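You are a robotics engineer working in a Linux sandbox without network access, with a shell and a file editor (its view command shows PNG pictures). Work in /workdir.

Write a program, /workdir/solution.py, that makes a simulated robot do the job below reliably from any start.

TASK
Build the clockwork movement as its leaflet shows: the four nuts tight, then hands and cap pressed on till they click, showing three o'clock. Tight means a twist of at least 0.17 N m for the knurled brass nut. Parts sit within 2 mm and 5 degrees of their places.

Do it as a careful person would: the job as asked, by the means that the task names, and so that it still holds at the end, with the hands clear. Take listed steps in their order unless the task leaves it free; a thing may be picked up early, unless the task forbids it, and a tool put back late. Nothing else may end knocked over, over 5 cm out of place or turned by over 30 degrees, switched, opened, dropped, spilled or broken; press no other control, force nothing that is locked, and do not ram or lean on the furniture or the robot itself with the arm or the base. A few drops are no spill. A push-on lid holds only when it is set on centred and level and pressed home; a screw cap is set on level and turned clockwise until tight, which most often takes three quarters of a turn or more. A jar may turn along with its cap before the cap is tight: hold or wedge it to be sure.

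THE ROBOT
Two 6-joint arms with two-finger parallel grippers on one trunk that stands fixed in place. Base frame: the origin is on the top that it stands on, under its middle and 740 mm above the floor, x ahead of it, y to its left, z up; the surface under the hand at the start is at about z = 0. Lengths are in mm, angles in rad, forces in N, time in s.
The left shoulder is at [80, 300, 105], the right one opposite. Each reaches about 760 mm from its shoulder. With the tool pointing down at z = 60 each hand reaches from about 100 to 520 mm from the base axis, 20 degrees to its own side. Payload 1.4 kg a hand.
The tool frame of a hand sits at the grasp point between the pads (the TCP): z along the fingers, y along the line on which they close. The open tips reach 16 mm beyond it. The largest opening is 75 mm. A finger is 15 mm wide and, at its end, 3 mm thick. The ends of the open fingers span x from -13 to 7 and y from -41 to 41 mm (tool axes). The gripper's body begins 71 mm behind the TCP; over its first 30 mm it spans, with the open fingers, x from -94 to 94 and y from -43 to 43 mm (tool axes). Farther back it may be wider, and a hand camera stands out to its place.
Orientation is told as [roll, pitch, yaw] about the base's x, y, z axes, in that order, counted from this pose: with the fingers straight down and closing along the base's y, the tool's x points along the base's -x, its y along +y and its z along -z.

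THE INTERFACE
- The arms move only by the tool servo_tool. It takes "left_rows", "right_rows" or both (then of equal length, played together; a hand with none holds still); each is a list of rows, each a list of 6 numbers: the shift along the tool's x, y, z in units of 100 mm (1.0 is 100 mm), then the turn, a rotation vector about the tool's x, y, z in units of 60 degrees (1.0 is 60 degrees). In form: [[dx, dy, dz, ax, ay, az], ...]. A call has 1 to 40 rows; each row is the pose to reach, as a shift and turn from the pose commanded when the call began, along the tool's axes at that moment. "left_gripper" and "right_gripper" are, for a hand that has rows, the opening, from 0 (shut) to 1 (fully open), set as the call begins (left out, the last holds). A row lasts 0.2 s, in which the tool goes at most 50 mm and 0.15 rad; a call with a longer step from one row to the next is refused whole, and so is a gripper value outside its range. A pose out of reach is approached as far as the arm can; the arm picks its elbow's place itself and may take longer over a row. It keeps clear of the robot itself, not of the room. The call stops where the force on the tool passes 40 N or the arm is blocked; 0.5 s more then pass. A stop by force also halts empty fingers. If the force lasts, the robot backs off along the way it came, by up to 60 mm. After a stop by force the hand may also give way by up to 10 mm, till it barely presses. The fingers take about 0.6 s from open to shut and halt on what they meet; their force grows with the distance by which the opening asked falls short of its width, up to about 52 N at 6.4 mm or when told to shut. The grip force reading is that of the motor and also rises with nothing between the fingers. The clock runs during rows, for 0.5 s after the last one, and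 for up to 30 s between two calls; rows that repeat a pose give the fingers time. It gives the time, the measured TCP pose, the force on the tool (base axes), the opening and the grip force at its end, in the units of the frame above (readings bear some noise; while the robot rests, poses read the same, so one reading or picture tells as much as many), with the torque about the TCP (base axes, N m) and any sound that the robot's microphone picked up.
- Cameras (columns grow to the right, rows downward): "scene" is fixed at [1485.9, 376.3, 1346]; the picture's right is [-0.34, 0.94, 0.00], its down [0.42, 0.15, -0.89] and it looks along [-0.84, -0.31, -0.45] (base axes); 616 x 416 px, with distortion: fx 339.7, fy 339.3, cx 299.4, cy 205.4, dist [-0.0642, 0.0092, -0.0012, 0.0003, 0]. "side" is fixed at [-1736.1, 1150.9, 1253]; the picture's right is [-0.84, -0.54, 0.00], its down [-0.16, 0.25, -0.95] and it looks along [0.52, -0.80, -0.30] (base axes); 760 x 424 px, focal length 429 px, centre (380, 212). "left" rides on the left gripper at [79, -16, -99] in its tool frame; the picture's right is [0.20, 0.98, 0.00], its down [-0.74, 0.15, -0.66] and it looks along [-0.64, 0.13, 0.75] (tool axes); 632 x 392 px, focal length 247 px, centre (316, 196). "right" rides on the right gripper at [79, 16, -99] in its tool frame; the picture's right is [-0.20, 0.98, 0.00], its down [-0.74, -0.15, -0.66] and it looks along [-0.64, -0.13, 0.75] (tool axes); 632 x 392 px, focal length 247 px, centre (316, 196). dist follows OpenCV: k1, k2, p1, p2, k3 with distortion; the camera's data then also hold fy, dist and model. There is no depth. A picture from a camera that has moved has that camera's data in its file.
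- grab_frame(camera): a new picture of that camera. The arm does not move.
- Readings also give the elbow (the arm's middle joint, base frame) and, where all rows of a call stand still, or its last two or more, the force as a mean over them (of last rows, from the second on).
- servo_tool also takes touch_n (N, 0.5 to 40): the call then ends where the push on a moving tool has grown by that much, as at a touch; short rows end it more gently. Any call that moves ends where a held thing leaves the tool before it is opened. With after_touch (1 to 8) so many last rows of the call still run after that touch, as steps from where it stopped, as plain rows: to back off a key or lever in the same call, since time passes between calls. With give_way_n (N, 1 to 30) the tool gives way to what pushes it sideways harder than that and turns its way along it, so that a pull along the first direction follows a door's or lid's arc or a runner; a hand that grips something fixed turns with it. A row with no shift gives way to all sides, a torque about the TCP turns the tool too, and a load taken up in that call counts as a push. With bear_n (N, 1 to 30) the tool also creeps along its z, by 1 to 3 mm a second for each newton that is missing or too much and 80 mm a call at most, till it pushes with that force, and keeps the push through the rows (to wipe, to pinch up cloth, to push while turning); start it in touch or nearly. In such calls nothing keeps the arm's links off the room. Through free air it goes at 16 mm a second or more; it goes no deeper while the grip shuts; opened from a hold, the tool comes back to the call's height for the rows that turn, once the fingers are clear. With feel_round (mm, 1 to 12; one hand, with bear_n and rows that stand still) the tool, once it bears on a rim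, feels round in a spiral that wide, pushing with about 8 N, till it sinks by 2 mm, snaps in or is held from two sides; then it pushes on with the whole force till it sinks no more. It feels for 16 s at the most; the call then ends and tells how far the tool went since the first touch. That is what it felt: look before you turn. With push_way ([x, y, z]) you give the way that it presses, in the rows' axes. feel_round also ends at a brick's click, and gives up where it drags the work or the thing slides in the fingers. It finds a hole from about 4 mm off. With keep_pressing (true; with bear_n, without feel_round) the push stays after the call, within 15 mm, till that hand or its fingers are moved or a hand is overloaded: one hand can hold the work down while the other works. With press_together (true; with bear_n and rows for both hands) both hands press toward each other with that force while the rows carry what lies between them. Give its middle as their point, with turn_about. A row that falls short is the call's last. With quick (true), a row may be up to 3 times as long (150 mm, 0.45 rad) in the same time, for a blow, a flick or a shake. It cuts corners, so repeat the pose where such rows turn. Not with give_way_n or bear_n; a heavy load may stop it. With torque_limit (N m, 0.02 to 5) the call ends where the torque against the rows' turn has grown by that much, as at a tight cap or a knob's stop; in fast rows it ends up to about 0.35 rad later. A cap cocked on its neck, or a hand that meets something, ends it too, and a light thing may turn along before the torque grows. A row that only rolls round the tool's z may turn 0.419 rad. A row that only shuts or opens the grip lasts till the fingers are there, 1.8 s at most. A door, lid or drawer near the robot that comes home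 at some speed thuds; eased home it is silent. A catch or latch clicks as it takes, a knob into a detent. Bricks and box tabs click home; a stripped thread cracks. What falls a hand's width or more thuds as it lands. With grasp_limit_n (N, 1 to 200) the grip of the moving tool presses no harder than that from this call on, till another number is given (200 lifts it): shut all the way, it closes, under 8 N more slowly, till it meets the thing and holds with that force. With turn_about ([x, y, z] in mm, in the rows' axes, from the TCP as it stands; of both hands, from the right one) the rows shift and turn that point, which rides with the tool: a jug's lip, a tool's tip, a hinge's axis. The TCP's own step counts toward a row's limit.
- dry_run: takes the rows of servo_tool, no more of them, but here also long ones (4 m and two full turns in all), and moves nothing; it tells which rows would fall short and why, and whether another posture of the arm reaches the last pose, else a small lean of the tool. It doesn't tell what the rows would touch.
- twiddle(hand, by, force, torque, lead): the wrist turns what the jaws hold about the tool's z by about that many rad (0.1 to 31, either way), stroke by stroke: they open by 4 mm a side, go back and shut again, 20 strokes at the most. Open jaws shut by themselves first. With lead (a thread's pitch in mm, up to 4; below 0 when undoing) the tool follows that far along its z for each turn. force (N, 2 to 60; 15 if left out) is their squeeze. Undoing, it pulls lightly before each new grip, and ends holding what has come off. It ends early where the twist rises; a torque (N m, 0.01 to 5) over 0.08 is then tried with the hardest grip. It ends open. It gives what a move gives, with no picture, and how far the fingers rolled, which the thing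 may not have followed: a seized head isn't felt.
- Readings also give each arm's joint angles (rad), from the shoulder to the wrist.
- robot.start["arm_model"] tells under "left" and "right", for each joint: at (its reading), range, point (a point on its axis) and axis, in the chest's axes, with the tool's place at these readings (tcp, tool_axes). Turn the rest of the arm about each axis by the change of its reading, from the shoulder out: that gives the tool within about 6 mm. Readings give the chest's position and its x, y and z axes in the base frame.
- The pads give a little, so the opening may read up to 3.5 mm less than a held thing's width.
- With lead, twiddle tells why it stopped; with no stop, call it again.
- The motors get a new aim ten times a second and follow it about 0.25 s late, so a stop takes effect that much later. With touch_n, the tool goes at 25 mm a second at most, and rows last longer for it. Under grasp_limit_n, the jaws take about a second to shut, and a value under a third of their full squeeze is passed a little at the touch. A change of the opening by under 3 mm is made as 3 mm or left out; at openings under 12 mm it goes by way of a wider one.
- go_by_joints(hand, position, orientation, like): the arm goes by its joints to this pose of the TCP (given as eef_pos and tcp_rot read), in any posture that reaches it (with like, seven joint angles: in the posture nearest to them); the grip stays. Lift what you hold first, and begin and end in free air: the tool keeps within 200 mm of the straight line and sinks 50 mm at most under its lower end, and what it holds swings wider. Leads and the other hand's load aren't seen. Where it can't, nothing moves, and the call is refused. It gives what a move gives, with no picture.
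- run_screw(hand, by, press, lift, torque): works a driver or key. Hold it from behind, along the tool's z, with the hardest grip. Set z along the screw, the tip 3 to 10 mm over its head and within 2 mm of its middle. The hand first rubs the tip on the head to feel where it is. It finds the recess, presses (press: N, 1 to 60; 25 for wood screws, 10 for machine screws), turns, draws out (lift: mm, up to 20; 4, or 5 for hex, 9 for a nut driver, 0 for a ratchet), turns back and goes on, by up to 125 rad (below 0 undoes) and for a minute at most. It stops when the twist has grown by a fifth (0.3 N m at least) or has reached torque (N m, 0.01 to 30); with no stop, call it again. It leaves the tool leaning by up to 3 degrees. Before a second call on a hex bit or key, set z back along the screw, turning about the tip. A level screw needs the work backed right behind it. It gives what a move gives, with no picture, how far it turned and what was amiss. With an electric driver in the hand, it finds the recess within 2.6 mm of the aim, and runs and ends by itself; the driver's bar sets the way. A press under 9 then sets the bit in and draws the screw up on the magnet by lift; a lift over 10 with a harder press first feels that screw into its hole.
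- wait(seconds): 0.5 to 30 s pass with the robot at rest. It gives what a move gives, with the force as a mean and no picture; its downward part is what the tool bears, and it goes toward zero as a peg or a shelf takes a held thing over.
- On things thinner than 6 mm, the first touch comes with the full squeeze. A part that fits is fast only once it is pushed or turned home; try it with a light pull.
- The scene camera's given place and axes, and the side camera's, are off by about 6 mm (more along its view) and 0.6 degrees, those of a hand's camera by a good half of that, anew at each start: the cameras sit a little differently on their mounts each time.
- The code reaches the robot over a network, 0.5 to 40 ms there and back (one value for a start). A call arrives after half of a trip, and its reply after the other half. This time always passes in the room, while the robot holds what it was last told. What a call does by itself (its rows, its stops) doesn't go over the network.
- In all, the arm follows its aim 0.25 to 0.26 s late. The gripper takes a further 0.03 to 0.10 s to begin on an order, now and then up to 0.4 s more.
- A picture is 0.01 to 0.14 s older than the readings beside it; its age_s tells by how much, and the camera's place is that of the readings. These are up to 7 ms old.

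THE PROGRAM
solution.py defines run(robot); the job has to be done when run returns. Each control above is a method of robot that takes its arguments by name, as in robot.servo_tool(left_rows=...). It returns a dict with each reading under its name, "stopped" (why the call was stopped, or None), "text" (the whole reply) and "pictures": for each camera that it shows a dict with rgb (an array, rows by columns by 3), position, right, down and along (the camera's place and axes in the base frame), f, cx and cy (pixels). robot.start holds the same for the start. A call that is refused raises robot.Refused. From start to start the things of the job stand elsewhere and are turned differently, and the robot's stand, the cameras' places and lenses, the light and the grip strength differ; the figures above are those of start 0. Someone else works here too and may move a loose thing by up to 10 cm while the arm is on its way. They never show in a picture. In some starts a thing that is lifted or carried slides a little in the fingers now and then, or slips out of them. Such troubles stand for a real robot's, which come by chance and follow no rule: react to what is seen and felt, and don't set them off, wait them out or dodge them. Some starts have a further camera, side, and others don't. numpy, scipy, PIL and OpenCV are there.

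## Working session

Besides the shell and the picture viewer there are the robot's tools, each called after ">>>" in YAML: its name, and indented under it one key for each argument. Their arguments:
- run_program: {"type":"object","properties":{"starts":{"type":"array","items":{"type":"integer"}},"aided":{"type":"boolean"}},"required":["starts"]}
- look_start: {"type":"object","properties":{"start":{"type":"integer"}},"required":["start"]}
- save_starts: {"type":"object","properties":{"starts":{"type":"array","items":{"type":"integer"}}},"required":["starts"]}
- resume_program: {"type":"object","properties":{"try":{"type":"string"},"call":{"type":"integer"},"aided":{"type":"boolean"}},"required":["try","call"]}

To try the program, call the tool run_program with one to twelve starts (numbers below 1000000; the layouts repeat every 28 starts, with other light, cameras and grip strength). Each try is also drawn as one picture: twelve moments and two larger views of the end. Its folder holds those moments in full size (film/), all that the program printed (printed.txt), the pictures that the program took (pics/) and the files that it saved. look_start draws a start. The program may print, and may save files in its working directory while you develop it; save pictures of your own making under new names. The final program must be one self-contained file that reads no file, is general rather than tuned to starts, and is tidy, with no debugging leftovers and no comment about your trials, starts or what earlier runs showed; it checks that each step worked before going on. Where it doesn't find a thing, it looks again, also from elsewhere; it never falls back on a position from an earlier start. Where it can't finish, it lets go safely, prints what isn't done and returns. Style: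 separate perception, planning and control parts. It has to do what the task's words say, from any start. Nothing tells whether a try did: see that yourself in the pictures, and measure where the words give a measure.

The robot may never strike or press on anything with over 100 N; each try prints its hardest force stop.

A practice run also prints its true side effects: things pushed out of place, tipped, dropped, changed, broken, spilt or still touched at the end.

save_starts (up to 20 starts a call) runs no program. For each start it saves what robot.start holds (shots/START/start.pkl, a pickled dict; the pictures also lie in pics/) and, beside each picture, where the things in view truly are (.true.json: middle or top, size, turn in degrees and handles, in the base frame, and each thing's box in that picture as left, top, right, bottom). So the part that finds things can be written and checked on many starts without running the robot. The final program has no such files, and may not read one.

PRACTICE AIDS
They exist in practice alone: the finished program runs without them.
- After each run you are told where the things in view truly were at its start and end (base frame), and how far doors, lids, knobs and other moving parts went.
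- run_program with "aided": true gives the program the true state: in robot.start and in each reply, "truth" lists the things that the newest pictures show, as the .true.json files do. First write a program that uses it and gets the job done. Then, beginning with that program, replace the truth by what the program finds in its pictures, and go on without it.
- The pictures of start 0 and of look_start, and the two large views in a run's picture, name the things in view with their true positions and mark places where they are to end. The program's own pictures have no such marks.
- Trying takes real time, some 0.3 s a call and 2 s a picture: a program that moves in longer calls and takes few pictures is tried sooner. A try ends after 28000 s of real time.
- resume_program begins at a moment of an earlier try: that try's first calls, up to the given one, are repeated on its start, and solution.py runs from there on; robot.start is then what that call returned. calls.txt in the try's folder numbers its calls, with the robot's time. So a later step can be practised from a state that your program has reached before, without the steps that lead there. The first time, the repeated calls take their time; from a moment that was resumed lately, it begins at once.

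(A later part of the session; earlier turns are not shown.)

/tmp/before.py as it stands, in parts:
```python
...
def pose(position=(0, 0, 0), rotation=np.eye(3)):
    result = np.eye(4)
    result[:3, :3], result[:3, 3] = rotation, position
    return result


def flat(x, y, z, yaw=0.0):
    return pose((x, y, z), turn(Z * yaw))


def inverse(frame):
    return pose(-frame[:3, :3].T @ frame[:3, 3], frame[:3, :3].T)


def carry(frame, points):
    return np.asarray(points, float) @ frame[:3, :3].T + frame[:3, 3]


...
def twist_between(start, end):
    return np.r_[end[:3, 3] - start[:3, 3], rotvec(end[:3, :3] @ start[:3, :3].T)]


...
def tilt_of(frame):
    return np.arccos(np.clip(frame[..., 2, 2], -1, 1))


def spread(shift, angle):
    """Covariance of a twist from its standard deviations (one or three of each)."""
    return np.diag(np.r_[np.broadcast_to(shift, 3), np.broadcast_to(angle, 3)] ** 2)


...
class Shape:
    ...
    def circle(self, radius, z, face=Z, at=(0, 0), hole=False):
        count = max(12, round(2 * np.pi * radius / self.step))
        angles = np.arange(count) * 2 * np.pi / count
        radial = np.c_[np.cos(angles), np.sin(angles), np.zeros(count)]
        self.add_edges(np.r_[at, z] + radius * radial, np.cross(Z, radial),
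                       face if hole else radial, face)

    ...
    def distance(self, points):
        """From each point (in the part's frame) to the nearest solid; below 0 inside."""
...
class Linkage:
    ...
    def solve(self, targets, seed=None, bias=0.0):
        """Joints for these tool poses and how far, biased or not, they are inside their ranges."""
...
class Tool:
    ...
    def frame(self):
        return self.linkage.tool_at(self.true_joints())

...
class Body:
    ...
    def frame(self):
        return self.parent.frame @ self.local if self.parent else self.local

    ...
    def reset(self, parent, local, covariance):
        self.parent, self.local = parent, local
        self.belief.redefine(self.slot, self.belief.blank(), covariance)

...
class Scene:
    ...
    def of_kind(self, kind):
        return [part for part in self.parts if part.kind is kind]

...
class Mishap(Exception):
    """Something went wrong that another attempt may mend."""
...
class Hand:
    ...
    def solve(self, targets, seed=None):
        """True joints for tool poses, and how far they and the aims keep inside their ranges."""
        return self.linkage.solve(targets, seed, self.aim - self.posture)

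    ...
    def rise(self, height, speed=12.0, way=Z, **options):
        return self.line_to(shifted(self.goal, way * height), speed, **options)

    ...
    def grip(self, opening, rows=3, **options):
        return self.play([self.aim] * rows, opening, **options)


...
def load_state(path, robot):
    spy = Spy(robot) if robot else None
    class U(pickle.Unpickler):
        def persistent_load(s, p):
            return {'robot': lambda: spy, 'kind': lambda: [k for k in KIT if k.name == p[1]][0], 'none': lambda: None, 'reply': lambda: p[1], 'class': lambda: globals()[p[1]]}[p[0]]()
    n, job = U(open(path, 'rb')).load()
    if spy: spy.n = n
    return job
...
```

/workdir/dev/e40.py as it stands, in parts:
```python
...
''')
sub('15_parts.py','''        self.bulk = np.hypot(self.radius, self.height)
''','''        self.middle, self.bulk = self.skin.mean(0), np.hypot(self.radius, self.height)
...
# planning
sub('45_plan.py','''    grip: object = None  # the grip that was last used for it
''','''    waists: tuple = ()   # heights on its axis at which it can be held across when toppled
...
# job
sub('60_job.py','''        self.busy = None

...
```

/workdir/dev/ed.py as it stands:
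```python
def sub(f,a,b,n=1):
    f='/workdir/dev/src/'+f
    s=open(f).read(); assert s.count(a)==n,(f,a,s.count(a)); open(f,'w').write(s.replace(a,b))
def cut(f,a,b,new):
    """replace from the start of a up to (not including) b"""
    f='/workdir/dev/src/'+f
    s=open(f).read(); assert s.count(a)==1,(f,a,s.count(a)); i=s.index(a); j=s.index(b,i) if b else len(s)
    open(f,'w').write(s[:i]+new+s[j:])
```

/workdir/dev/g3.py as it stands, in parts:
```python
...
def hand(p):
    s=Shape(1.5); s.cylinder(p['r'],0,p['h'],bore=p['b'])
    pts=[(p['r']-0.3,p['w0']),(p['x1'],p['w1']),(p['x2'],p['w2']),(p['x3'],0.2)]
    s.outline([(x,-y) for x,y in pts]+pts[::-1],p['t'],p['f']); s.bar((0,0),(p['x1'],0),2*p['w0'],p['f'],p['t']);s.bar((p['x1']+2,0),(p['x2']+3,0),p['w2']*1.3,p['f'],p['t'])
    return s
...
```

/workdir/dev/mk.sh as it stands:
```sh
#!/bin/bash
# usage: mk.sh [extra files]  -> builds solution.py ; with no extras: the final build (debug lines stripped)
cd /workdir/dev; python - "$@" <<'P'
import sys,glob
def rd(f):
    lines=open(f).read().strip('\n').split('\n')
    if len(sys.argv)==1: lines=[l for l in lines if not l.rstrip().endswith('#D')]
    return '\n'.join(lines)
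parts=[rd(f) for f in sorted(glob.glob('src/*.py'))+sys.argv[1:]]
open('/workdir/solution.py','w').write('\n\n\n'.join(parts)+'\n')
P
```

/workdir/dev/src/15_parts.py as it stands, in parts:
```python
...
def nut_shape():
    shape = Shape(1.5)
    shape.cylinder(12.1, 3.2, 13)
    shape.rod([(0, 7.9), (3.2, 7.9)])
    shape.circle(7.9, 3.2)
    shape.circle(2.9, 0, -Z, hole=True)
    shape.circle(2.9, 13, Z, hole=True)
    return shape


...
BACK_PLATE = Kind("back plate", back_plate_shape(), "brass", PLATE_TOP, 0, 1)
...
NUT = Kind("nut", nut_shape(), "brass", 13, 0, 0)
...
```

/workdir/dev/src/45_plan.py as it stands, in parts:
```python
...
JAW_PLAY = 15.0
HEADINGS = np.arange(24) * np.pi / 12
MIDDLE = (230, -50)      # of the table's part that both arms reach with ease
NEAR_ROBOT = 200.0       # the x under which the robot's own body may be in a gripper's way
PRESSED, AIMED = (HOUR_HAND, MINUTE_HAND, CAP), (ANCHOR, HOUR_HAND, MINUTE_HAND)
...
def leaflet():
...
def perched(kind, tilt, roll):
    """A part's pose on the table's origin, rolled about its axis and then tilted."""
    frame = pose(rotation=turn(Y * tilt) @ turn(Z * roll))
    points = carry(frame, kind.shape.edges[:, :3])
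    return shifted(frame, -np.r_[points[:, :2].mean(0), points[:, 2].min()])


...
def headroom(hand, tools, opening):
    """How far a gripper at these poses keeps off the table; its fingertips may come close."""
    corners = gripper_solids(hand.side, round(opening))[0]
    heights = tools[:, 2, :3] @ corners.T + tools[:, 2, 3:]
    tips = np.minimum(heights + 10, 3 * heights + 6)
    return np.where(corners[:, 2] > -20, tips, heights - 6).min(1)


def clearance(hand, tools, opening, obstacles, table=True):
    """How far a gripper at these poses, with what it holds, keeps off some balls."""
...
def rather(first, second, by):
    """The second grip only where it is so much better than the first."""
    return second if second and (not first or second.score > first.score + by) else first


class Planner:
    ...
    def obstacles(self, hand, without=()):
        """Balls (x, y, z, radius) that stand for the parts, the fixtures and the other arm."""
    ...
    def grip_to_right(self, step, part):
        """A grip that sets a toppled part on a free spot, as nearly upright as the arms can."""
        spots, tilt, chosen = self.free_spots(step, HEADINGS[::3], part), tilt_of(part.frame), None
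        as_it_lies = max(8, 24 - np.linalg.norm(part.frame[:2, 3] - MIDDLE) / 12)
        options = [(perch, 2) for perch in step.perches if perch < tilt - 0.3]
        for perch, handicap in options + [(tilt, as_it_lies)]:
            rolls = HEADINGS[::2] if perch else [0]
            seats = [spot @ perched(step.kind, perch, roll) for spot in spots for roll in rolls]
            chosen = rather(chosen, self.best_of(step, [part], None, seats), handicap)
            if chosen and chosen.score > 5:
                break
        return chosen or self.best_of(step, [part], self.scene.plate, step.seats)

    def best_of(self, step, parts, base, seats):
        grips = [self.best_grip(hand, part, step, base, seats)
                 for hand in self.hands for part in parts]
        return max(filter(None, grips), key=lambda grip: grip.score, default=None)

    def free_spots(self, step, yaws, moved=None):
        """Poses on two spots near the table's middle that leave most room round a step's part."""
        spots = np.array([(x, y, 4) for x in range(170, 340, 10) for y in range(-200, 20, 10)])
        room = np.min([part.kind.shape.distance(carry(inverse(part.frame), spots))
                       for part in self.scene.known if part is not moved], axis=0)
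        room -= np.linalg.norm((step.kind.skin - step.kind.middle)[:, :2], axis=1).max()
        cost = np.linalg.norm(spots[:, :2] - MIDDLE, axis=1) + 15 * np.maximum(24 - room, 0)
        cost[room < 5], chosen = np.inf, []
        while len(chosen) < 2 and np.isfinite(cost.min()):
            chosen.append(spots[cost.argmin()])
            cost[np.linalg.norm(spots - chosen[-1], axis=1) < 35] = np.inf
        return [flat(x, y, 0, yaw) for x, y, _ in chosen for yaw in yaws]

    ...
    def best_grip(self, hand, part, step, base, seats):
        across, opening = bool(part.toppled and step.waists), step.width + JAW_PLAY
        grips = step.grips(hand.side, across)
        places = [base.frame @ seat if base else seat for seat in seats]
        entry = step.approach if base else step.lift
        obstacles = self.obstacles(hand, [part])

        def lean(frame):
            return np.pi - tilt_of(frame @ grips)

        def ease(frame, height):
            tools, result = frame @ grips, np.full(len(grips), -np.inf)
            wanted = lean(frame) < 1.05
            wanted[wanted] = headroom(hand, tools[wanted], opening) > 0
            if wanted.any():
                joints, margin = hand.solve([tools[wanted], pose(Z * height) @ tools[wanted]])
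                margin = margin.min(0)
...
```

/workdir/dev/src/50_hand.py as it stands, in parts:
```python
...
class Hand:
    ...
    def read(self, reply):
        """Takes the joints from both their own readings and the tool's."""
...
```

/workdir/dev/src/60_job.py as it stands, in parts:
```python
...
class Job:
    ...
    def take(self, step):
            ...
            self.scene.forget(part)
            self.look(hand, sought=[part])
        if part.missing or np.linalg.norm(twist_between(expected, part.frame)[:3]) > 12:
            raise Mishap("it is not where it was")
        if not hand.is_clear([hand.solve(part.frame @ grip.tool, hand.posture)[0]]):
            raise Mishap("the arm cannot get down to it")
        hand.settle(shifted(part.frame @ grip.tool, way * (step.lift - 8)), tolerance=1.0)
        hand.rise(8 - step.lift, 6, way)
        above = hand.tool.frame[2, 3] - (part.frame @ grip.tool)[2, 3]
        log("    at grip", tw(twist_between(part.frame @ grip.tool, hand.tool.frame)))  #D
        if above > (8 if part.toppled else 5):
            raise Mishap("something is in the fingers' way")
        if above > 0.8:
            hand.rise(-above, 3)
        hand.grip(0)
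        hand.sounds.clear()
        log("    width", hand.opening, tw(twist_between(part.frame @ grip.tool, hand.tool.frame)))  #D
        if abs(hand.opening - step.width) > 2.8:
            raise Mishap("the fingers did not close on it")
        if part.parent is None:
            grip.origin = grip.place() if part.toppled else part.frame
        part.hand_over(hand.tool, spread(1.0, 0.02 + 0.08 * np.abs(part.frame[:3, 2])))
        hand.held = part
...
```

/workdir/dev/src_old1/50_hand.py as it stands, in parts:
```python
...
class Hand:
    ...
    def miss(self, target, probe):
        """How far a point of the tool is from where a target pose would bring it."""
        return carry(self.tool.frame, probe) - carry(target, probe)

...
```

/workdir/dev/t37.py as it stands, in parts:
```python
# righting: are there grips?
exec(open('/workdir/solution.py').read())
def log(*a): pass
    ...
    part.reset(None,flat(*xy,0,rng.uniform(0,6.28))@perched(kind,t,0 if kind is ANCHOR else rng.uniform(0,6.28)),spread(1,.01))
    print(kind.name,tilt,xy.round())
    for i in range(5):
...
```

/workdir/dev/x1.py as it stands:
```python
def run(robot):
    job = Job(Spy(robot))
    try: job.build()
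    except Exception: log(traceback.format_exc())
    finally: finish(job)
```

```bash
cd /workdir/dev; cp ../solution.py /tmp/before.py; python - <<'E'
from ed import *
sub('15_parts.py','''    shape.circle(7.9, 3.2)
''','''    shape.circle(7.9, 3.2)
    shape.circle(7.9, 0, 0 * Z)      # its far half is brass on brass and does not show
''')
sub('60_job.py','''        above = hand.tool.frame[2, 3] - (part.frame @ grip.tool)[2, 3]
''','''        miss = twist_between(part.frame @ grip.tool, hand.tool.frame)[:3]
''')
sub('60_job.py','''        if above > (8 if part.toppled else 5):
            raise Mishap("something is in the fingers' way")
        if above > 0.8:
            hand.rise(-above, 3)
''','''        if np.linalg.norm(miss) > 6.5:
            raise Mishap("something is in the fingers' way")
        if miss[2] > 0.8:
            hand.rise(-miss[2], 3)
''')
sub('45_plan.py','''        obstacles = self.obstacles(hand, [part])

        def lean''','''        obstacles = self.obstacles(hand, [part])
        obstacles[:, 3] += across * np.clip(obstacles[:, 2] / 15, 0, 5)

        def lean''')
sub('45_plan.py','''        cost = np.linalg.norm(spots[:, :2] - MIDDLE, axis=1) + 15 * np.maximum(24 - room, 0)
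''','''        to_work = BACK_PLATE.shape.distance(carry(inverse(self.scene.plate.frame), spots))
        cost = (np.linalg.norm(spots[:, :2] - MIDDLE, axis=1) + 15 * np.maximum(24 - room, 0)
                + 1.3 * np.maximum(115 - to_work, 0))
''')
E
./mk.sh hook.py x1.py; grep -h "at grip" ../runs/0[34]*/log.txt | sed -e 's/.*at grip \[//' -e 's/|.*//' | awk '{n=sqrt($1*$1+$2*$2+$3*$3); h[int(n)]++} END{for(i=0;i<14;i++) printf "%d:%d ",i,h[i]; print ""}'
sed -e "s#exec(open('/workdir/solution.py').read())#import sys; exec(open(sys.argv[5]).read())#" -e "s/print('     ',g and g.note.*/print('     ',g and (g.note.split(' tip')[0].replace('ASIDE ',''),g.place()[:2,3].round()),flush=True)/" t37.py > t37b.py
python t37b.py 1 3 9 12 /tmp/before.py > /tmp/b.txt & python t37b.py 1 3 9 12 ../solution.py > /tmp/a.txt; wait; paste <(sed -e 's/array//' -e "s/[(')]//g" -e 's/  */ /g' /tmp/b.txt | awk '{printf "%-70s\n",$0}') <(sed -e 's/array//' -e "s/[(')]//g" -e 's/  */ /g' /tmp/a.txt)
```

```text
0:267 1:423 2:170 3:66 4:25 5:12 6:5 7:7 8:3 9:5 10:1 11:1 12:1 13:0 
nut 180 [ 389. -200.]                                                 	nut 180 [ 389. -200.]
 right room 6.5 lean 38/40 score 7.7 tilt 180 -> 102, [275., -65.]    	 right room 6.5 lean 38/40 score 7.7 tilt 180 -> 102, [256., -74.]
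 right room 6.6 lean 3/2 score 14.5 tilt 90 -> 90, [275., -65.]       	 right room 6.6 lean 3/2 score 14.5 tilt 90 -> 90, [256., -74.]
 right room 6.6 lean 3/2 score 14.5 tilt 90 -> 90, [275., -65.]       	 right room 6.6 lean 3/2 score 14.5 tilt 90 -> 90, [256., -74.]
 right room 6.6 lean 3/2 score 14.4 tilt 90 -> 90, [275., -65.]       	 right room 6.6 lean 3/2 score 14.4 tilt 90 -> 90, [256., -74.]
 right room 6.6 lean 14/6 score 12.7 tilt 90 -> 90, [275., -65.]      	 right room 6.6 lean 3/15 score 12.6 tilt 90 -> 90, [216., -84.]
nut 180 [ 217. -158.]                                                 	nut 180 [ 217. -158.]
 right room 6.5 lean 38/40 score 8.0 tilt 180 -> 102, [275., -65.]    	 right room 6.5 lean 38/40 score 7.9 tilt 180 -> 102, [256., -74.]
 right room 6.6 lean 6/2 score 14.0 tilt 90 -> 90, [275., -65.]       	 right room 6.6 lean 6/2 score 14.0 tilt 90 -> 90, [256., -74.]
 right room 6.6 lean 7/2 score 13.8 tilt 90 -> 90, [275., -65.]       	 right room 6.6 lean 9/6 score 13.4 tilt 90 -> 90, [256., -74.]
 right room 6.6 lean 2/15 score 12.6 tilt 90 -> 90, [235., -65.]      	 right room 6.6 lean 2/15 score 12.6 tilt 90 -> 90, [216., -84.]
 right room 6.6 lean 14/11 score 12.6 tilt 90 -> 90, [275., -65.]     	 right room 5.7 lean 29/43 score 6.7 tilt 90 -> 26, [258., -72.]
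nut 180 [ 289. -209.]                                                 	nut 180 [ 289. -209.]
 right room 6.5 lean 38/40 score 7.9 tilt 180 -> 102, [255., -65.]    	 right room 6.5 lean 38/40 score 8.0 tilt 180 -> 102, [256., -84.]
 left room 1.1 lean 24/43 score 1.2 tilt 90 -> 26, [170., -47.]       	 left room 6.5 lean 28/38 score 7.4 tilt 90 -> 26, [170., -88.]
nut 90 [ 276. -228.]                                                  	nut 90 [ 276. -228.]
 right room 6.5 lean 40/37 score 7.4 tilt 90 -> 14, [232., -60.]      	 right room 6.5 lean 40/37 score 7.4 tilt 90 -> 14, [231., -70.]
nut 90 [ 214. -221.]                                                  	nut 90 [ 214. -221.]
 right room 6.5 lean 36/41 score 8.0 tilt 90 -> 14, [259., -61.]      	 right room 6.5 lean 36/41 score 8.1 tilt 90 -> 14, [259., -81.]
nut 90 [ 279. -154.]                                                  	nut 90 [ 279. -154.]
 right room 6.5 lean 37/34 score 8.9 tilt 90 -> 26, [258., -42.]      	 right room 6.5 lean 37/34 score 8.9 tilt 90 -> 26, [268., -92.]
cap 90 [ 235. -175.]                                                  	cap 90 [ 235. -175.]
 right room 5.5 lean 41/36 score 6.6 tilt 90 -> 14, [201., -70.]      	 right room 5.5 lean 41/36 score 6.8 tilt 90 -> 14, [191., -90.]
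cap 90 [205. -81.]                                                    	cap 90 [205. -81.]
 right room 4.7 lean 35/41 score 5.7 tilt 90 -> 14, [229., -51.]      	 right room 4.7 lean 35/41 score 5.8 tilt 90 -> 14, [239., -91.]
cap 90 [ 322. -164.]                                                  	cap 90 [ 322. -164.]
 right room 5.5 lean 35/41 score 6.2 tilt 90 -> 14, [229., -51.]      	 right room 5.5 lean 35/41 score 6.1 tilt 90 -> 14, [239., -91.]
```

```bash
cd /workdir/dev; cp ../solution.py /tmp/before.py; python - <<'E'
from ed import *
cut('45_plan.py','''        options = [(perch, 2) for perch in step.perches''','''            chosen = rather(chosen, self.best_of(step, [part], None, seats), handicap)''','''        perches = [perch for perch in step.perches if perch < tilt - 0.3]
        options = [(perch, True, 2) for perch in perches]
        options += [(perch, False, 5) for perch in perches if perch > NEARLY_UPRIGHT]
        for perch, choosy, handicap in options + [(tilt, True, as_it_lies)]:
            seats = [spot @ perched(step.kind, perch, roll) for spot in spots
                     if not choosy or self.leads_on(step, spot @ perched(step.kind, perch, 0))
                     for roll in (HEADINGS[::2] if perch else [0])]
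''')
sub('45_plan.py','''    def best_of(self, step, parts, base, seats):
''','''    def leads_on(self, step, seat):
        """Whether a part that lies so is nearly upright, or can be taken from toward its top."""
        if tilt_of(seat) < NEARLY_UPRIGHT or not step.waists:
            return True
        grips, opening = step.grips(None, across=True), step.width + JAW_PLAY
        tools = seat @ grips[np.pi - tilt_of(grips) < tilt_of(seat) - NEARLY_UPRIGHT]
        tools = tools[(tilt_of(tools) > 2.3) & (headroom(self.hands[0], tools, opening) > 2)]
        for hand in self.hands if len(tools) else ():
            reached = tools[hand.solve([tools, pose(Z * step.lift) @ tools])[1].min(0) > 0.08]
            if len(reached) and clearance(hand, reached[::1 + len(reached) // 6], opening,
                                          self.obstacles(hand)[:0], table=False).max() > 9:
                return True
        return False

    def best_of(self, step, parts, base, seats):
''')
sub('45_plan.py','''            reached = tools[hand.solve([tools, pose(Z * step.lift) @ tools])[1].min(0) > 0.08]
            if len(reached) and clearance(hand, reached[::1 + len(reached) // 6], opening,
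                                          self.obstacles(hand)[:0], table=False).max() > 9:
                return True
        return False
''','''            if hand.solve([tools, pose(Z * step.lift) @ tools])[1].min(0).max() > 0.08:
                return True
        return False
''')
sub('45_plan.py','''        for hand in self.hands if len(tools) else ():
            if hand.solve([tools, pose(Z * step.lift) @ tools])[1].min(0).max() > 0.08:
                return True
        return False
''','''        return len(tools) > 0 and any(
            hand.solve([tools, pose(Z * step.lift) @ tools])[1].min(0).max() > 0.08
            for hand in self.hands)
''')
sub('45_plan.py','''NEAR_ROBOT = 200.0 ''','''NEARLY_UPRIGHT = 0.6     # a tilt from which one more grip is sure to stand a part up
NEAR_ROBOT = 200.0 ''')
E
./mk.sh hook.py x1.py
sed -e "s#exec(open('/workdir/solution.py').read())#import sys; exec(open(sys.argv[5]).read())#" -e "s/print('     ',g and g.note.*/print(' ',g and '%s%.0f>%.0f(%.0f)'%(g.hand.side[0],np.degrees(tilt_of(part.frame)),np.degrees(tilt_of(g.seat)),g.score),end='',flush=True)/" -e "s/    print(kind.name,tilt,xy.round())/    print('\\\\n',kind.name,tilt,end=':'); rng=np.random.default_rng(int(sys.argv[1])*1000+k*50+rep+int(t*7))/" t37.py > t37b.py
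(time python t37b.py 1 4 5 13 /tmp/before.py) > /tmp/b.txt 2>&1 & (time python t37b.py 1 4 5 13 ../solution.py) > /tmp/a.txt 2>&1; wait; paste <(awk '{printf "%-80s\n",$0}' /tmp/b.txt) /tmp/a.txt | sed -e 's/  */ /g'
```

```text
 	
 great wheel flip: l131>34(3) l19>0(13) 	 great wheel flip: l131>34(3) l19>0(13)
 great wheel flip: l131>34(5) r19>0(13) 	 great wheel flip: l131>34(5) r19>0(13)
 great wheel flip: l131>34(5) r19>0(13) 	 great wheel flip: l131>34(5) r19>0(13)
 great wheel flip: l131>131(10) r131>131(12) l131>34(2) r19>0(13) 	 great wheel flip: l131>131(10) r131>131(12) l131>34(2) r19>0(13)
 minute wheel flip: l127>38(7) r38>0(11) 	 minute wheel flip: l127>38(7) r38>0(11)
 minute wheel flip: l127>127(9) l127>53(7) r38>0(11) 	 minute wheel flip: l127>127(9) l127>53(7) r38>0(11)
 minute wheel flip: l127>38(5) r38>0(11) 	 minute wheel flip: l127>38(5) r38>0(11)
 minute wheel flip: l127>38(7) r38>0(11) 	 minute wheel flip: l127>38(7) r38>0(11)
 small wheel flip: l127>68(8) r54>0(10) 	 small wheel flip: l127>68(8) r54>0(10)
 small wheel flip: l127>54(5) r54>0(10) 	 small wheel flip: l127>54(5) r54>0(10)
 small wheel flip: r127>54(2) l54>0(10) 	 small wheel flip: r127>54(2) l54>0(10)
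 small wheel flip: l127>54(7) r54>0(10) 	 small wheel flip: l127>54(7) r54>0(10)
 escape wheel flip: r122>71(10) r71>0(7) 	 escape wheel flip: r122>71(10) r71>0(7)
 escape wheel flip: l122>71(10) r71>0(7) 	 escape wheel flip: l122>71(10) r71>0(7)
 escape wheel flip: l122>71(10) r71>0(7) 	 escape wheel flip: l122>71(10) r71>0(7)
 escape wheel flip: l122>71(9) r71>0(7) 	 escape wheel flip: l122>71(9) r71>0(7)
 nut 180: r180>102(8) r90>26(3) 	 nut 180: r180>102(8) r90>26(3)
 nut 180: r180>102(6) r90>14(8) 	 nut 180: r180>102(6) r90>14(8)
 nut 180: r180>102(8) r90>90(14) r90>90(14) r90>90(13) r90>26(4) 	 nut 180: r180>102(8) r90>90(14) r90>90(14) r90>90(13) r90>26(4)
 nut 180: r180>102(8) r90>26(3) 	 nut 180: r180>102(8) r90>26(3)
 nut 90: r90>14(8) 	 nut 90: r90>14(8)
 nut 90: l90>14(7) 	 nut 90: l90>14(7)
 nut 90: r90>14(8) 	 nut 90: r90>14(8)
 nut 90: r90>14(6) 	 nut 90: r90>14(6)
 cap 90: r90>90(12) r90>14(7) 	 cap 90: r90>90(12) r90>14(7)
 cap 90: r90>14(7) 	 cap 90: r90>14(7)
 cap 90: r90>26(8) 	 cap 90: r90>26(8)
 cap 90: r90>90(15) l90>26(4) 	 cap 90: r90>90(15) l90>26(4)
 hour hand 175: r175>102(7) r90>26(6) 	 hour hand 175: r175>102(7) r90>26(6)
 hour hand 175: r175>90(6) l90>26(3) 	 hour hand 175: r175>90(6) l90>26(3)
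 hour hand 175: r175>90(5) r90>14(7) 	 hour hand 175: r175>90(5) r90>14(7)
 hour hand 175: r175>90(5) r90>14(5) 	 hour hand 175: r175>90(5) r90>14(5)
real	5m7.070s 	real	6m6.233s
user	4m58.737s 	user	6m6.542s
sys	0m0.459s 	sys	0m0.664s
```

```bash
cd /workdir/dev; cat > t51.py <<'E'
exec(open('t37.py').read().split('cases=')[0])
job=load_state('/workdir/runs/035_start245/ck_s5.pkl',None); step=leaflet()[6]; part=job.scene.of_kind(NUT)[0]; P=job.planner
print([p.frame[:2,3].round() for p in job.scene.known if p.parent is None])
for yaw in HEADINGS[::2]:
    seat=flat(256,-74,0,yaw)@perched(NUT,np.pi/2,0); part.reset(None,seat,spread(1,.01))
    spots=P.free_spots(step,HEADINGS[::3],part)
    r=[P.best_of(step,[part],None,[s@perched(NUT,p,r) for s in spots for r in HEADINGS[::2]]) for p in (0.25,0.45)]
    print('%.0f'%np.degrees(yaw),P.leads_on(step,seat),P.leads_on(step,flat(256,-74,0,yaw)@perched(NUT,1.78,0)),[g and g.note[:44] for g in r],flush=True)
E
python t51.py 1
```

```text
[array([270., 115.]), array([376., -79.]), array([186.,  -6.]), array([260., -86.]), array([ 195., -136.]), array([ 114., -101.]), array([127., -44.]), array([ 156., -284.]), array([260., -86.])]
0 True False ['left ASIDE room -5.8 lean 34/46 score -8.4 t', 'left ASIDE room -1.0 lean 36/43 score -1.0 t']
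30 True True ['left ASIDE room -7.1 lean 42/37 score -7.4 t', 'left ASIDE room -7.3 lean 30/40 score -6.3 t']
60 True True [None, 'left ASIDE room -8.9 lean 26/44 score -9.7 t']
90 True True [None, 'right ASIDE room -48.2 lean 21/43 score -47.']
120 True True ['left ASIDE room -0.0 lean 38/41 score -0.1 t', 'left ASIDE room 5.7 lean 34/35 score 7.8 til']
150 True True ['left ASIDE room 3.7 lean 42/37 score 4.3 til', 'left ASIDE room 4.1 lean 34/35 score 5.8 til']
180 True True ['right ASIDE room -5.1 lean 38/41 score -4.5 ', 'right ASIDE room -1.0 lean 36/43 score -1.3 ']
210 True True ['left ASIDE room -6.8 lean 42/37 score -7.2 t', 'right ASIDE room -2.0 lean 39/38 score -1.1 ']
240 True True ['right ASIDE room 3.3 lean 42/37 score 4.4 ti', 'right ASIDE room 3.3 lean 34/35 score 5.5 ti']
270 True True ['right ASIDE room 6.5 lean 40/36 score 7.1 ti', 'right ASIDE room 6.5 lean 35/29 score 8.3 ti']
300 True True ['right ASIDE room 6.5 lean 40/39 score 7.6 ti', 'right ASIDE room 6.5 lean 30/34 score 8.3 ti']
330 True True ['right ASIDE room 4.1 lean 38/41 score 1.9 ti', 'right ASIDE room 3.8 lean 30/40 score 3.9 ti']
```

```bash
cd /workdir/dev; python - <<'E'
from ed import *
cut('45_plan.py','    def leads_on(self, step, seat):','    def best_of(self','''    def leads_on(self, step, part, seat):
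        """Whether a part that lies so is nearly upright, or can be taken from toward its top."""
        if tilt_of(seat) < NEARLY_UPRIGHT or not step.waists:
            return True
        grips, opening = step.grips(None, across=True), step.width + JAW_PLAY
        tools = seat @ grips[np.pi - tilt_of(grips) < tilt_of(seat) - NEARLY_UPRIGHT]
        tools = tools[(tilt_of(tools) > 2.3) & (headroom(self.hands[0], tools, opening) > 2)]
        for hand in self.hands * bool(len(tools)):
            some = tools[hand.solve([tools, pose(Z * step.lift) @ tools])[1].min(0) > 0.08]
            obstacles = np.r_[self.obstacles(hand, [part]), self.body]
            if any(clearance(hand, [tool], opening, obstacles, table=False)[0] > 10
                   for tool in some[::1 + len(some) // 12]):
                return True
        return False

''')
cut('45_plan.py','''            seats = [spot @ perched(step.kind, perch, roll) for spot in spots
''','''            chosen = rather(chosen, self.best_of(step, [part], None, seats), handicap)''','''            lying = [perched(step.kind, perch, roll) for roll in (HEADINGS[::2] if perch else [0])]
            seats = [spot @ way for spot in spots
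                     if not choosy or self.leads_on(step, part, spot @ lying[0]) for way in lying]
''')
E
./mk.sh hook.py x1.py
(time python t37b.py 1 4 9 13 ../solution.py) > /tmp/a.txt 2>&1 & (time python t37b.py 2 3 4 12 ../solution.py) > /tmp/b.txt 2>&1; wait; paste <(awk '{printf "%-80s\n",$0}' /tmp/b.txt) /tmp/a.txt | sed -e 's/  */ /g'
```

```text
 	
 anchor 90: l90>90(13) r90>0(2) 	 nut 180: r180>102(7) l90>14(5)
 anchor 90: l90>90(11) r90>0(3) 	 nut 180: r180>102(6) r90>14(8)
 anchor 90: l90>90(14) l90>0(-2) 	 nut 180: r180>102(8) l90>14(6)
 great wheel flip: l131>131(11) r131>131(11) l131>34(-6) r19>0(13) 	 nut 180: r180>102(6) l90>14(7)
 great wheel flip: l131>131(9) l131>34(-4) r19>0(13) 	 nut 90: r90>14(8)
 great wheel flip: r131>131(6) l131>34(2) r19>0(13) 	 nut 90: l90>14(7)
 minute wheel flip: l127>53(3) r38>0(11) 	 nut 90: r90>14(8)
 minute wheel flip: l127>53(3) r38>0(11) 	 nut 90: r90>14(6)
 minute wheel flip: l127>127(-12) r127>53(6) r38>0(11) 	 cap 90: r90>90(12) r90>14(7)
 small wheel flip: l127>54(8) r54>0(10) 	 cap 90: r90>14(7)
 small wheel flip: l127>54(8) r54>0(10) 	 cap 90: r90>26(8)
 small wheel flip: l127>68(8) r54>0(10) 	 cap 90: r90>90(14) l90>26(8)
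 escape wheel flip: l122>71(10) r71>0(7) 	 hour hand 175: r175>102(7) r90>26(6)
 escape wheel flip: l122>71(8) l71>0(7) 	 hour hand 175: l175>90(6) l90>26(-6)
 escape wheel flip: l122>71(10) r71>0(8) 	 hour hand 175: r175>90(5) r90>14(7)
 nut 180: r180>102(8) l90>14(6) 	 hour hand 175: r175>90(5) r90>14(5)
 nut 180: r180>102(8) l90>26(8) 	real	1m9.783s
 nut 180: r180>102(7) l90>26(8) 	user	1m5.291s
 nut 90: r90>14(7) 	sys	0m0.056s
 nut 90: r90>90(7) l90>14(7) 	
 nut 90: r90>14(6) 	
 cap 90: r90>14(6) 	
 cap 90: r90>14(6) 	
 cap 90: r90>14(6) 	
real	4m17.563s 	
user	4m39.556s 	
sys	0m0.857s 	
```

```bash
cd /workdir/dev; cp -r src src_old8; sed -i -e 's/^TILTS = .*/TILTS = (0.9, 1.5)/' -e 's/^PICK = .*/PICK = lambda rng: [6, 13, 7, 8, 13, 9]/' x8.py; ./mk.sh hook.py x8.py
```

```text
(no output)
```

>>> run_program:
  starts: [253,258,262,267]
  aided: true

```text
start 253: the program ran to its end; ended at 1256 s after 1034 calls; force stops 0; side effects: movement nut is still touched; picture: runs/042_start253/film.png
truly, at the start (base frame, mm): clock back plate middle [269.0, 108.0, 59.0], turned -86.0 degrees; great wheel middle [204.0, 340.0, 37.0], turned -92.0 degrees; minute wheel middle [303.0, 384.0, 37.0], turned -92.0 degrees; small wheel middle [300.0, 290.0, 37.0], turned -92.0 degrees; escape wheel middle [389.0, 379.0, 37.0], turned -92.0 degrees; blue steel anchor middle [385.0, 289.0, 37.0], turned -92.0 degrees; clock front plate middle [367.0, -256.0, 21.0], turned -104.0 degrees; clock dial middle [375.0, -74.0, 6.0], turned -91.0 degrees; plate rest middle [367.0, -256.0, 7.0], turned -104.0 degrees; peg board middle [289.0, 337.0, 15.0], turned -92.0 degrees; wick pin middle [411.0, 487.0, 66.0], turned -90.0 degrees; wick pin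 block middle [410.0, 510.0, 20.0], turned 0.0 degrees; wick pin middle [412.0, 535.0, 66.0], turned -90.0 degrees; wooden wick bridge middle [260.0, 490.0, 9.0], turned -4.0 degrees; clockwork leaflet middle [574.0, 95.0, 133.0], turned -90.0 degrees; candle mould foot middle [265.0, 635.0, 13.0], turned -90.0 degrees
truly, at the end (base frame, mm): clock back plate middle [269.0, 108.0, 59.0], turned -86.0 degrees; great wheel middle [204.0, 340.0, 37.0], turned -92.0 degrees; minute wheel middle [303.0, 384.0, 37.0], turned -92.0 degrees; small wheel middle [300.0, 290.0, 37.0], turned -92.0 degrees; escape wheel middle [389.0, 379.0, 37.0], turned -92.0 degrees; blue steel anchor middle [385.0, 289.0, 37.0], turned -92.0 degrees; clock front plate middle [367.0, -256.0, 21.0], turned -104.0 degrees; clock dial middle [375.0, -78.0, 6.0], turned -89.0 degrees; knurled brass nut middle [208.0, -169.0, 7.0], turned -109.0 degrees; knurled brass nut middle [265.0, -57.0, 7.0], turned 13.0 degrees; knurled brass nut middle [239.0, 374.0, 240.0], turned 24.0 degrees; short hour hand middle [271.0, -116.0, 5.0], turned -76.0 degrees; long minute hand middle [193.0, -14.0, 4.0], turned -114.0 degrees; domed brass cap middle [245.0, -50.0, 6.0], turned -127.0 degrees; peg board middle [289.0, 337.0, 15.0], turned -92.0 degrees; wooden wick bridge middle [260.0, 490.0, 9.0], turned -4.0 degrees

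start 258: the program ran to its end; ended at 835 s after 638 calls; force stops 0; side effects: none; picture: runs/042_start258/film.png
truly, at the start (base frame, mm): clock back plate middle [309.0, 106.0, 59.0], turned -84.0 degrees; great wheel middle [213.0, 342.0, 37.0], turned -86.0 degrees; minute wheel middle [306.0, 395.0, 37.0], turned -86.0 degrees; small wheel middle [312.0, 301.0, 37.0], turned -86.0 degrees; escape wheel middle [392.0, 399.0, 37.0], turned -86.0 degrees; blue steel anchor middle [397.0, 309.0, 37.0], turned -86.0 degrees; clock front plate middle [430.0, -269.0, 21.0], turned -84.0 degrees; clock dial middle [386.0, -75.0, 6.0], turned -80.0 degrees; plate rest middle [430.0, -269.0, 7.0], turned -84.0 degrees; peg board middle [297.0, 348.0, 15.0], turned -86.0 degrees; wick pin middle [411.0, 487.0, 66.0], turned -90.0 degrees; wick pin block middle [410.0, 510.0, 20.0], turned 0.0 degrees; wick pin middle [412.0, 535.0, 66.0], turned -90.0 degrees; wooden wick bridge middle [260.0, 490.0, 9.0], turned -4.0 degrees; clockwork leaflet middle [574.0, 95.0, 133.0], turned -90.0 degrees; candle mould foot middle [265.0, 635.0, 13.0], turned -90.0 degrees
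truly, at the end (base frame, mm): clock back plate middle [309.0, 106.0, 59.0], turned -84.0 degrees; great wheel middle [213.0, 342.0, 37.0], turned -86.0 degrees; minute wheel middle [306.0, 395.0, 37.0], turned -86.0 degrees; small wheel middle [312.0, 301.0, 37.0], turned -86.0 degrees; escape wheel middle [392.0, 399.0, 37.0], turned -86.0 degrees; blue steel anchor middle [397.0, 309.0, 37.0], turned -86.0 degrees; clock front plate middle [430.0, -269.0, 21.0], turned -84.0 degrees; clock dial middle [386.0, -75.0, 6.0], turned -80.0 degrees; knurled brass nut middle [247.0, -99.0, 7.0], turned -52.0 degrees; knurled brass nut middle [233.0, -46.0, 7.0], turned -118.0 degrees; knurled brass nut middle [365.0, -252.0, 14.0], turned 114.0 degrees; short hour hand middle [131.0, -75.0, 5.0], turned -120.0 degrees; long minute hand middle [285.0, -5.0, 4.0], turned -83.0 degrees; domed brass cap middle [287.0, -78.0, 6.0], turned 47.0 degrees; plate rest middle [430.0, -269.0, 7.0], turned -84.0 degrees; peg board middle [297.0, 348.0, 15.0], turned -86.0 degrees

start 262: the program ran to its end; ended at 931 s after 966 calls; force stops 1, the hardest at 40 N; side effects: none; picture: runs/042_start262/film.png
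truly, at the start (base frame, mm): clock back plate middle [293.0, 101.0, 59.0], turned -88.0 degrees; great wheel middle [229.0, 308.0, 37.0], turned -96.0 degrees; minute wheel middle [331.0, 344.0, 37.0], turned -96.0 degrees; small wheel middle [320.0, 251.0, 37.0], turned -96.0 degrees; escape wheel middle [416.0, 333.0, 37.0], turned -96.0 degrees; blue steel anchor middle [405.0, 243.0, 37.0], turned -96.0 degrees; clock front plate middle [358.0, -266.0, 21.0], turned -84.0 degrees; clock dial middle [384.0, -83.0, 6.0], turned -84.0 degrees; plate rest middle [358.0, -266.0, 7.0], turned -84.0 degrees; peg board middle [314.0, 299.0, 15.0], turned -96.0 degrees; wick pin middle [411.0, 487.0, 66.0], turned -90.0 degrees; wick pin block middle [410.0, 510.0, 20.0], turned 0.0 degrees; wick pin middle [412.0, 535.0, 66.0], turned -90.0 degrees; wooden wick bridge middle [260.0, 490.0, 9.0], turned -4.0 degrees; clockwork leaflet middle [574.0, 95.0, 133.0], turned -90.0 degrees; candle mould foot middle [265.0, 635.0, 13.0], turned -90.0 degrees
truly, at the end (base frame, mm): clock back plate middle [288.0, 116.0, 59.0], turned -93.0 degrees; great wheel middle [229.0, 308.0, 37.0], turned -96.0 degrees; minute wheel middle [331.0, 344.0, 37.0], turned -96.0 degrees; small wheel middle [320.0, 251.0, 37.0], turned -96.0 degrees; escape wheel middle [416.0, 333.0, 37.0], turned -96.0 degrees; blue steel anchor middle [405.0, 243.0, 37.0], turned -96.0 degrees; clock front plate middle [358.0, -266.0, 21.0], turned -84.0 degrees; clock dial middle [384.0, -83.0, 6.0], turned -84.0 degrees; knurled brass nut middle [274.0, -109.0, 14.0], turned 124.0 degrees; knurled brass nut middle [285.0, -89.0, 7.0], turned -147.0 degrees; knurled brass nut middle [242.0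, -142.0, 7.0], turned -78.0 degrees; long minute hand middle [261.0, -19.0, 4.0], turned -98.0 degrees; domed brass cap middle [257.0, -130.0, 6.0], turned -159.0 degrees; wick pin middle [411.0, 487.0, 66.0], turned -90.0 degrees; wooden wick bridge middle [260.0, 490.0, 9.0], turned -4.0 degrees; peg board middle [314.0, 299.0, 15.0], turned -96.0 degrees

start 267: the program ran to its end; ended at 1199 s after 764 calls; force stops 0; side effects: none; picture: runs/042_start267/film.png
truly, at the start (base frame, mm): clock back plate middle [332.0, 114.0, 59.0], turned -92.0 degrees; great wheel middle [269.0, 309.0, 37.0], turned -89.0 degrees; minute wheel middle [365.0, 358.0, 37.0], turned -89.0 degrees; small wheel middle [367.0, 264.0, 37.0], turned -89.0 degrees; escape wheel middle [451.0, 357.0, 37.0], turned -89.0 degrees; blue steel anchor middle [452.0, 267.0, 37.0], turned -89.0 degrees; clock front plate middle [456.0, -257.0, 21.0], turned -87.0 degrees; clock dial middle [431.0, -77.0, 6.0], turned -82.0 degrees; peg board middle [354.0, 310.0, 15.0], turned -89.0 degrees; plate rest middle [456.0, -257.0, 7.0], turned -87.0 degrees; wick pin middle [461.0, 487.0, 66.0], turned -90.0 degrees; wooden wick bridge middle [310.0, 490.0, 9.0], turned -4.0 degrees; wick pin block middle [460.0, 510.0, 20.0], turned 0.0 degrees; wick pin middle [462.0, 535.0, 66.0], turned -90.0 degrees; clockwork leaflet middle [624.0, 95.0, 133.0], turned -90.0 degrees; candle mould foot middle [315.0, 635.0, 13.0], turned -90.0 degrees
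truly, at the end (base frame, mm): clock back plate middle [332.0, 114.0, 59.0], turned -92.0 degrees; great wheel middle [269.0, 309.0, 37.0], turned -89.0 degrees; minute wheel middle [365.0, 358.0, 37.0], turned -89.0 degrees; small wheel middle [367.0, 264.0, 37.0], turned -89.0 degrees; escape wheel middle [451.0, 357.0, 37.0], turned -89.0 degrees; blue steel anchor middle [452.0, 267.0, 37.0], turned -89.0 degrees; clock front plate middle [456.0, -257.0, 21.0], turned -87.0 degrees; clock dial middle [431.0, -77.0, 6.0], turned -82.0 degrees; knurled brass nut middle [159.0, -77.0, 7.0], turned -154.0 degrees; knurled brass nut middle [265.0, -145.0, 7.0], turned -115.0 degrees; knurled brass nut middle [296.0, -76.0, 7.0], turned -88.0 degrees; knurled brass nut middle [213.0, -74.0, 7.0], turned -62.0 degrees; long minute hand middle [309.0, -5.0, 4.0], turned -98.0 degrees; domed brass cap middle [196.0, -119.0, 6.0], turned 159.0 degrees; wooden wick bridge middle [310.0, 490.0, 9.0], turned -4.0 degrees; peg board middle [354.0, 310.0, 15.0], turned -89.0 degrees
```

```bash
cd /workdir/dev; for s in 253 258 262 267; do echo == $s; grep -E "^GRIP|^FOUND|MISHAP|Impasse|Error|DROPPED|FINISHED" ../runs/042_start$s/log.txt | grep -v "on purpose" | sed -e 's/  */ /g' -e 's/ tip \[[^]]*\]//' -e 's/ASIDE //' -e 's/room /r/' -e 's/score /s/' -e 's/\.0\b//g' | cut -c1-105; done
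```

```text
== 253
GRIP nut left r9 lean 0/0 s16.2 30
DROPPED nut tilt 1.27 44
FOUND nut 4 est [ 202. -128. 7.] tilt 177 true ([206, -133, 7], 180) 80
GRIP nut right r3.4 lean 41/38 s4.6 tilt 177 -> 102 109
FOUND nut 1 est [183. -91. 12.] tilt 91 true ([187, -96, 12], 90) 166
GRIP nut left r6.5 lean 40/37 s6.5 tilt 91 -> 14 188
FOUND nut 4 est [258. -52. 6.] tilt 0 true ([264, -58, 7], 0) 249
GRIP cap left r9 lean 5/4 s16.5 251
DROPPED cap tilt 1.08 267
FOUND cap 1 est [194. -77. 7.] tilt 85 true ([201, -84, 7], 87) 318
GRIP cap right r6.9 lean 40/32 s7.7 tilt 85 -> 14 318
FOUND cap 3 est [188. -89. 5.] tilt 0 true ([194, -94, 6], 0) 370
GRIP nut right r9 lean 28/27 s11.9 419
DROPPED nut tilt 1.26 438
FOUND nut 1 est [303. -14. 11.] tilt 89 true ([312, -22, 13], 90) 471
GRIP nut right r6.5 lean 30/35 s5 tilt 89 -> 26 471
FOUND nut 4 est [ 203. -164. 6.] tilt 0 true ([208, -169, 7], 0) 529
GRIP nut left r9 lean 1/1 s17.1 540
MISHAP 555 stopped in row 3 (left hand): the arm was blocked (hand on something outside); the commanded p
FOUND nut 78 est [ 219. -119. 128.] tilt 87 true ([208, -169, 7], 0) 558
GRIP nut right r5.7 lean 34/43 s6.4 tilt 87 -> 26 592
MISHAP 597 it is not where it was
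FOUND nut 78 est [226. 381. 240.] tilt 28 true ([238, 374, 241], 30) 597
Impasse no grip
GRIP cap right r9 lean 18/18 s13.4 710
DROPPED cap tilt 0.91 724
FOUND cap 1 est [212. -70. 7.] tilt 92 true ([219, -76, 7], 87) 757
GRIP cap right r7 lean 3/0 s13.6 tilt 92 -> 92 757
FOUND cap 1 est [222. -82. 7.] tilt 92 true ([228, -88, 7], 87) 810
GRIP cap right r5.4 lean 33/34 s4.1 tilt 92 -> 26 819
FOUND cap 3 est [179. -90. 9.] tilt 150 true ([187, -95, 7], 150) 871
GRIP cap right r7 lean 31/29 s6.8 tilt 150 -> 90 871
FOUND cap 1 est [221. -81. 6.] tilt 93 true ([225, -85, 7], 87) 924
GRIP cap right r-1.6 lean 29/38 s-2.1 tilt 93 -> 26 928
FOUND cap 3 est [219. -77. 4.] tilt 0 true ([225, -82, 6], 0) 982
GRIP nut right r9 lean 5/5 s16.2 1005
MISHAP 1025 the arm cannot get there
FOUND nut 32 est [ 193. -103. 131.] tilt 53 true ([208, -169, 7], 0) 1028
Impasse no grip
FINISHED
== 258
GRIP nut left r9 lean 9/9 s15.9 28
DROPPED nut tilt 1.42 44
FOUND nut 4 est [ 241. -101. 6.] tilt 0 true ([247, -99, 7], 0) 79
GRIP cap left r5.6 lean 5/4 s13.2 84
MISHAP 88 it is not where it was
GRIP cap left r9 lean 5/4 s16.4 93
DROPPED cap tilt 1.05 110
FOUND cap 1 est [182. -47. 6.] tilt 88 true ([190, -45, 7], 87) 145
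GRIP cap left r-2.1 lean 30/34 s-2.5 tilt 88 -> 26 145
FOUND cap 4 est [194. -96. 4.] tilt 0 true ([200, -94, 6], 0) 199
GRIP nut right r9 lean 18/18 s13 206
DROPPED nut tilt 1.09 220
FOUND nut 4 est [207. -73. 7.] tilt 177 true None 253
GRIP nut left r3.7 lean 31/45 s3.5 tilt 177 -> 102 259
FOUND nut 2 est [225. -52. 13.] tilt 90 true ([232, -51, 13], 90) 315
GRIP nut right r6.5 lean 44/32 s6.2 tilt 90 -> 14 315
FOUND nut 4 est [227. -48. 6.] tilt 0 true ([233, -46, 7], 0) 368
GRIP nut right r9 lean 18/18 s12.7 377
MISHAP 402 the arm cannot get there
FOUND nut 15 est [ 161. -282. 61.] tilt 1 true ([158, -280, 27], 0) 405
GRIP cap left r9 lean 5/4 s16.4 525
DROPPED cap tilt 1.00 541
FOUND cap 1 est [215. -74. 6.] tilt 87 true ([219, -73, 7], 87) 576
GRIP cap left r-10.4 lean 32/41 s-10.1 tilt 87 -> 14 579
FOUND cap 4 est [280. -80. 4.] tilt 0 true ([287, -78, 6], 0) 636
== 262
GRIP nut left r9 lean 9/9 s15.8 30
DROPPED nut tilt 1.17 47
FOUND nut 1 est [ 232. -114. 12.] tilt 91 true ([244, -112, 13], 90) 82
GRIP nut right r6.5 lean 23/43 s7.8 tilt 91 -> 26 82
FOUND nut 4 est [272. -92. 5.] tilt 0 true ([284, -90, 7], 0) 137
GRIP cap left r9 lean 9/9 s15.7 139
DROPPED cap tilt 0.99 158
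FOUND cap 1 est [226. -84. 6.] tilt 88 true ([237, -80, 7], 87) 193
GRIP cap left r7 lean 5/1 s14 tilt 88 -> 88 193
FOUND cap 1 est [222. -89. 7.] tilt 87 true ([233, -87, 7], 87) 252
GRIP cap right r4.4 lean 37/36 s6.1 tilt 87 -> 14 255
FOUND cap 4 est [224. -85. 4.] tilt 0 true ([236, -83, 6], 0) 309
GRIP nut left r9 lean 9/9 s15.8 317
DROPPED nut tilt 1.32 333
FOUND nut 4 est [ 229. -144. 6.] tilt 0 true ([242, -141, 7], 0) 368
GRIP nut right r9 lean 18/18 s14.1 373
MISHAP 393 the arm cannot get there
FOUND nut 28 est [ 192. -102. 128.] tilt 44 true ([242, -141, 7], 0) 396
GRIP nut left r6.5 lean 30/41 s6.2 tilt 44 -> 0 397
MISHAP 402 it is not where it was
FOUND nut 28 est [ 224. -378. 236.] tilt 11 true ([235, -375, 237], 11) 402
GRIP cap left r9 lean 5/4 s15.4 452
MISHAP 468 stopped in row 3 (left hand): the force on the tool passed its limit at 40 N (the readings are
FOUND cap 19 est [191. -98. 120.] tilt 77 true ([236, -83, 23], 1) 471
GRIP cap left r-44 lean 42/37 s-43.1 tilt 77 -> 0 490
MISHAP 495 it is not where it was
FOUND cap 4 est [ 244. -131. 4.] tilt 0 true ([257, -129, 6], 0) 531
GRIP nut left r9 lean 0/1 s17.1 858
DROPPED nut tilt 0.92 874
FOUND nut 4 est [ 232. -122. 13.] tilt 120 true ([244, -121, 14], 129) 903
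GRIP nut left r-15.3 lean 33/38 s-13.5 tilt 120 -> 90 903
FOUND nut 1 est [ 182. -104. 13.] tilt 90 true ([195, -103, 13], 90) 960
Impasse no grip
FINISHED
== 267
GRIP nut left r9 lean 14/13 s14.9 27
DROPPED nut tilt 1.31 46
FOUND nut 4 est [220. -70. 6.] tilt 0 true ([213, -74, 7], 0) 81
GRIP cap left r9 lean 5/4 s16.6 83
DROPPED cap tilt 0.93 97
FOUND cap 1 est [155. -28. 6.] tilt 89 true ([151, -32, 7], 87) 132
GRIP cap right r-11.3 lean 40/37 s-10.3 tilt 89 -> 14 132
FOUND cap 4 est [ 203. -110. 4.] tilt 0 true ([195, -114, 6], 0) 185
GRIP nut left r9 lean 14/13 s14.8 202
DROPPED nut tilt 0.96 219
FOUND nut 4 est [200. -92. 7.] tilt 179 true ([193, -96, 7], 180) 255
GRIP nut right r3.2 lean 42/38 s3.9 tilt 179 -> 102 268
FOUND nut 1 est [301. -73. 12.] tilt 90 true ([293, -78, 13], 90) 325
GRIP nut right r6.5 lean 35/41 s7.6 tilt 90 -> 14 325
FOUND nut 4 est [303. -69. 5.] tilt 0 true ([296, -76, 7], 0) 379
GRIP nut left r9 lean 0/0 s17.3 381
DROPPED nut tilt 1.07 397
FOUND nut 4 est [166. -74. 6.] tilt 0 true ([159, -77, 7], 0) 432
GRIP cap left r9 lean 5/4 s16.4 437
DROPPED cap tilt 1.31 454
FOUND cap 1 est [ 173. -127. 7.] tilt 88 true ([167, -130, 7], 87) 489
GRIP cap left r5.2 lean 38/36 s5.2 tilt 88 -> 14 489
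MISHAP 514 left hand out of reach, approached as far as the arm can
MISHAP 530 left hand out of reach, approached as far as the arm can
MISHAP 546 left hand out of reach, approached as far as the arm can
FOUND cap 3 est [ 211. -116. 8.] tilt 151 true ([203, -119, 7], 150) 586
GRIP cap left r7 lean 32/29 s7.6 tilt 151 -> 90 593
FOUND cap 1 est [ 228. -132. 7.] tilt 90 true ([222, -137, 7], 87) 652
GRIP cap right r6.5 lean 27/38 s7.8 tilt 90 -> 26 652
FOUND cap 4 est [ 204. -115. 4.] tilt 0 true ([196, -119, 6], 0) 709
GRIP nut left r9 lean 1/1 s17.1 711
DROPPED nut tilt 1.18 726
FOUND nut 4 est [ 273. -139. 5.] tilt 0 true ([265, -145, 7], 0) 762
FINISHED
```

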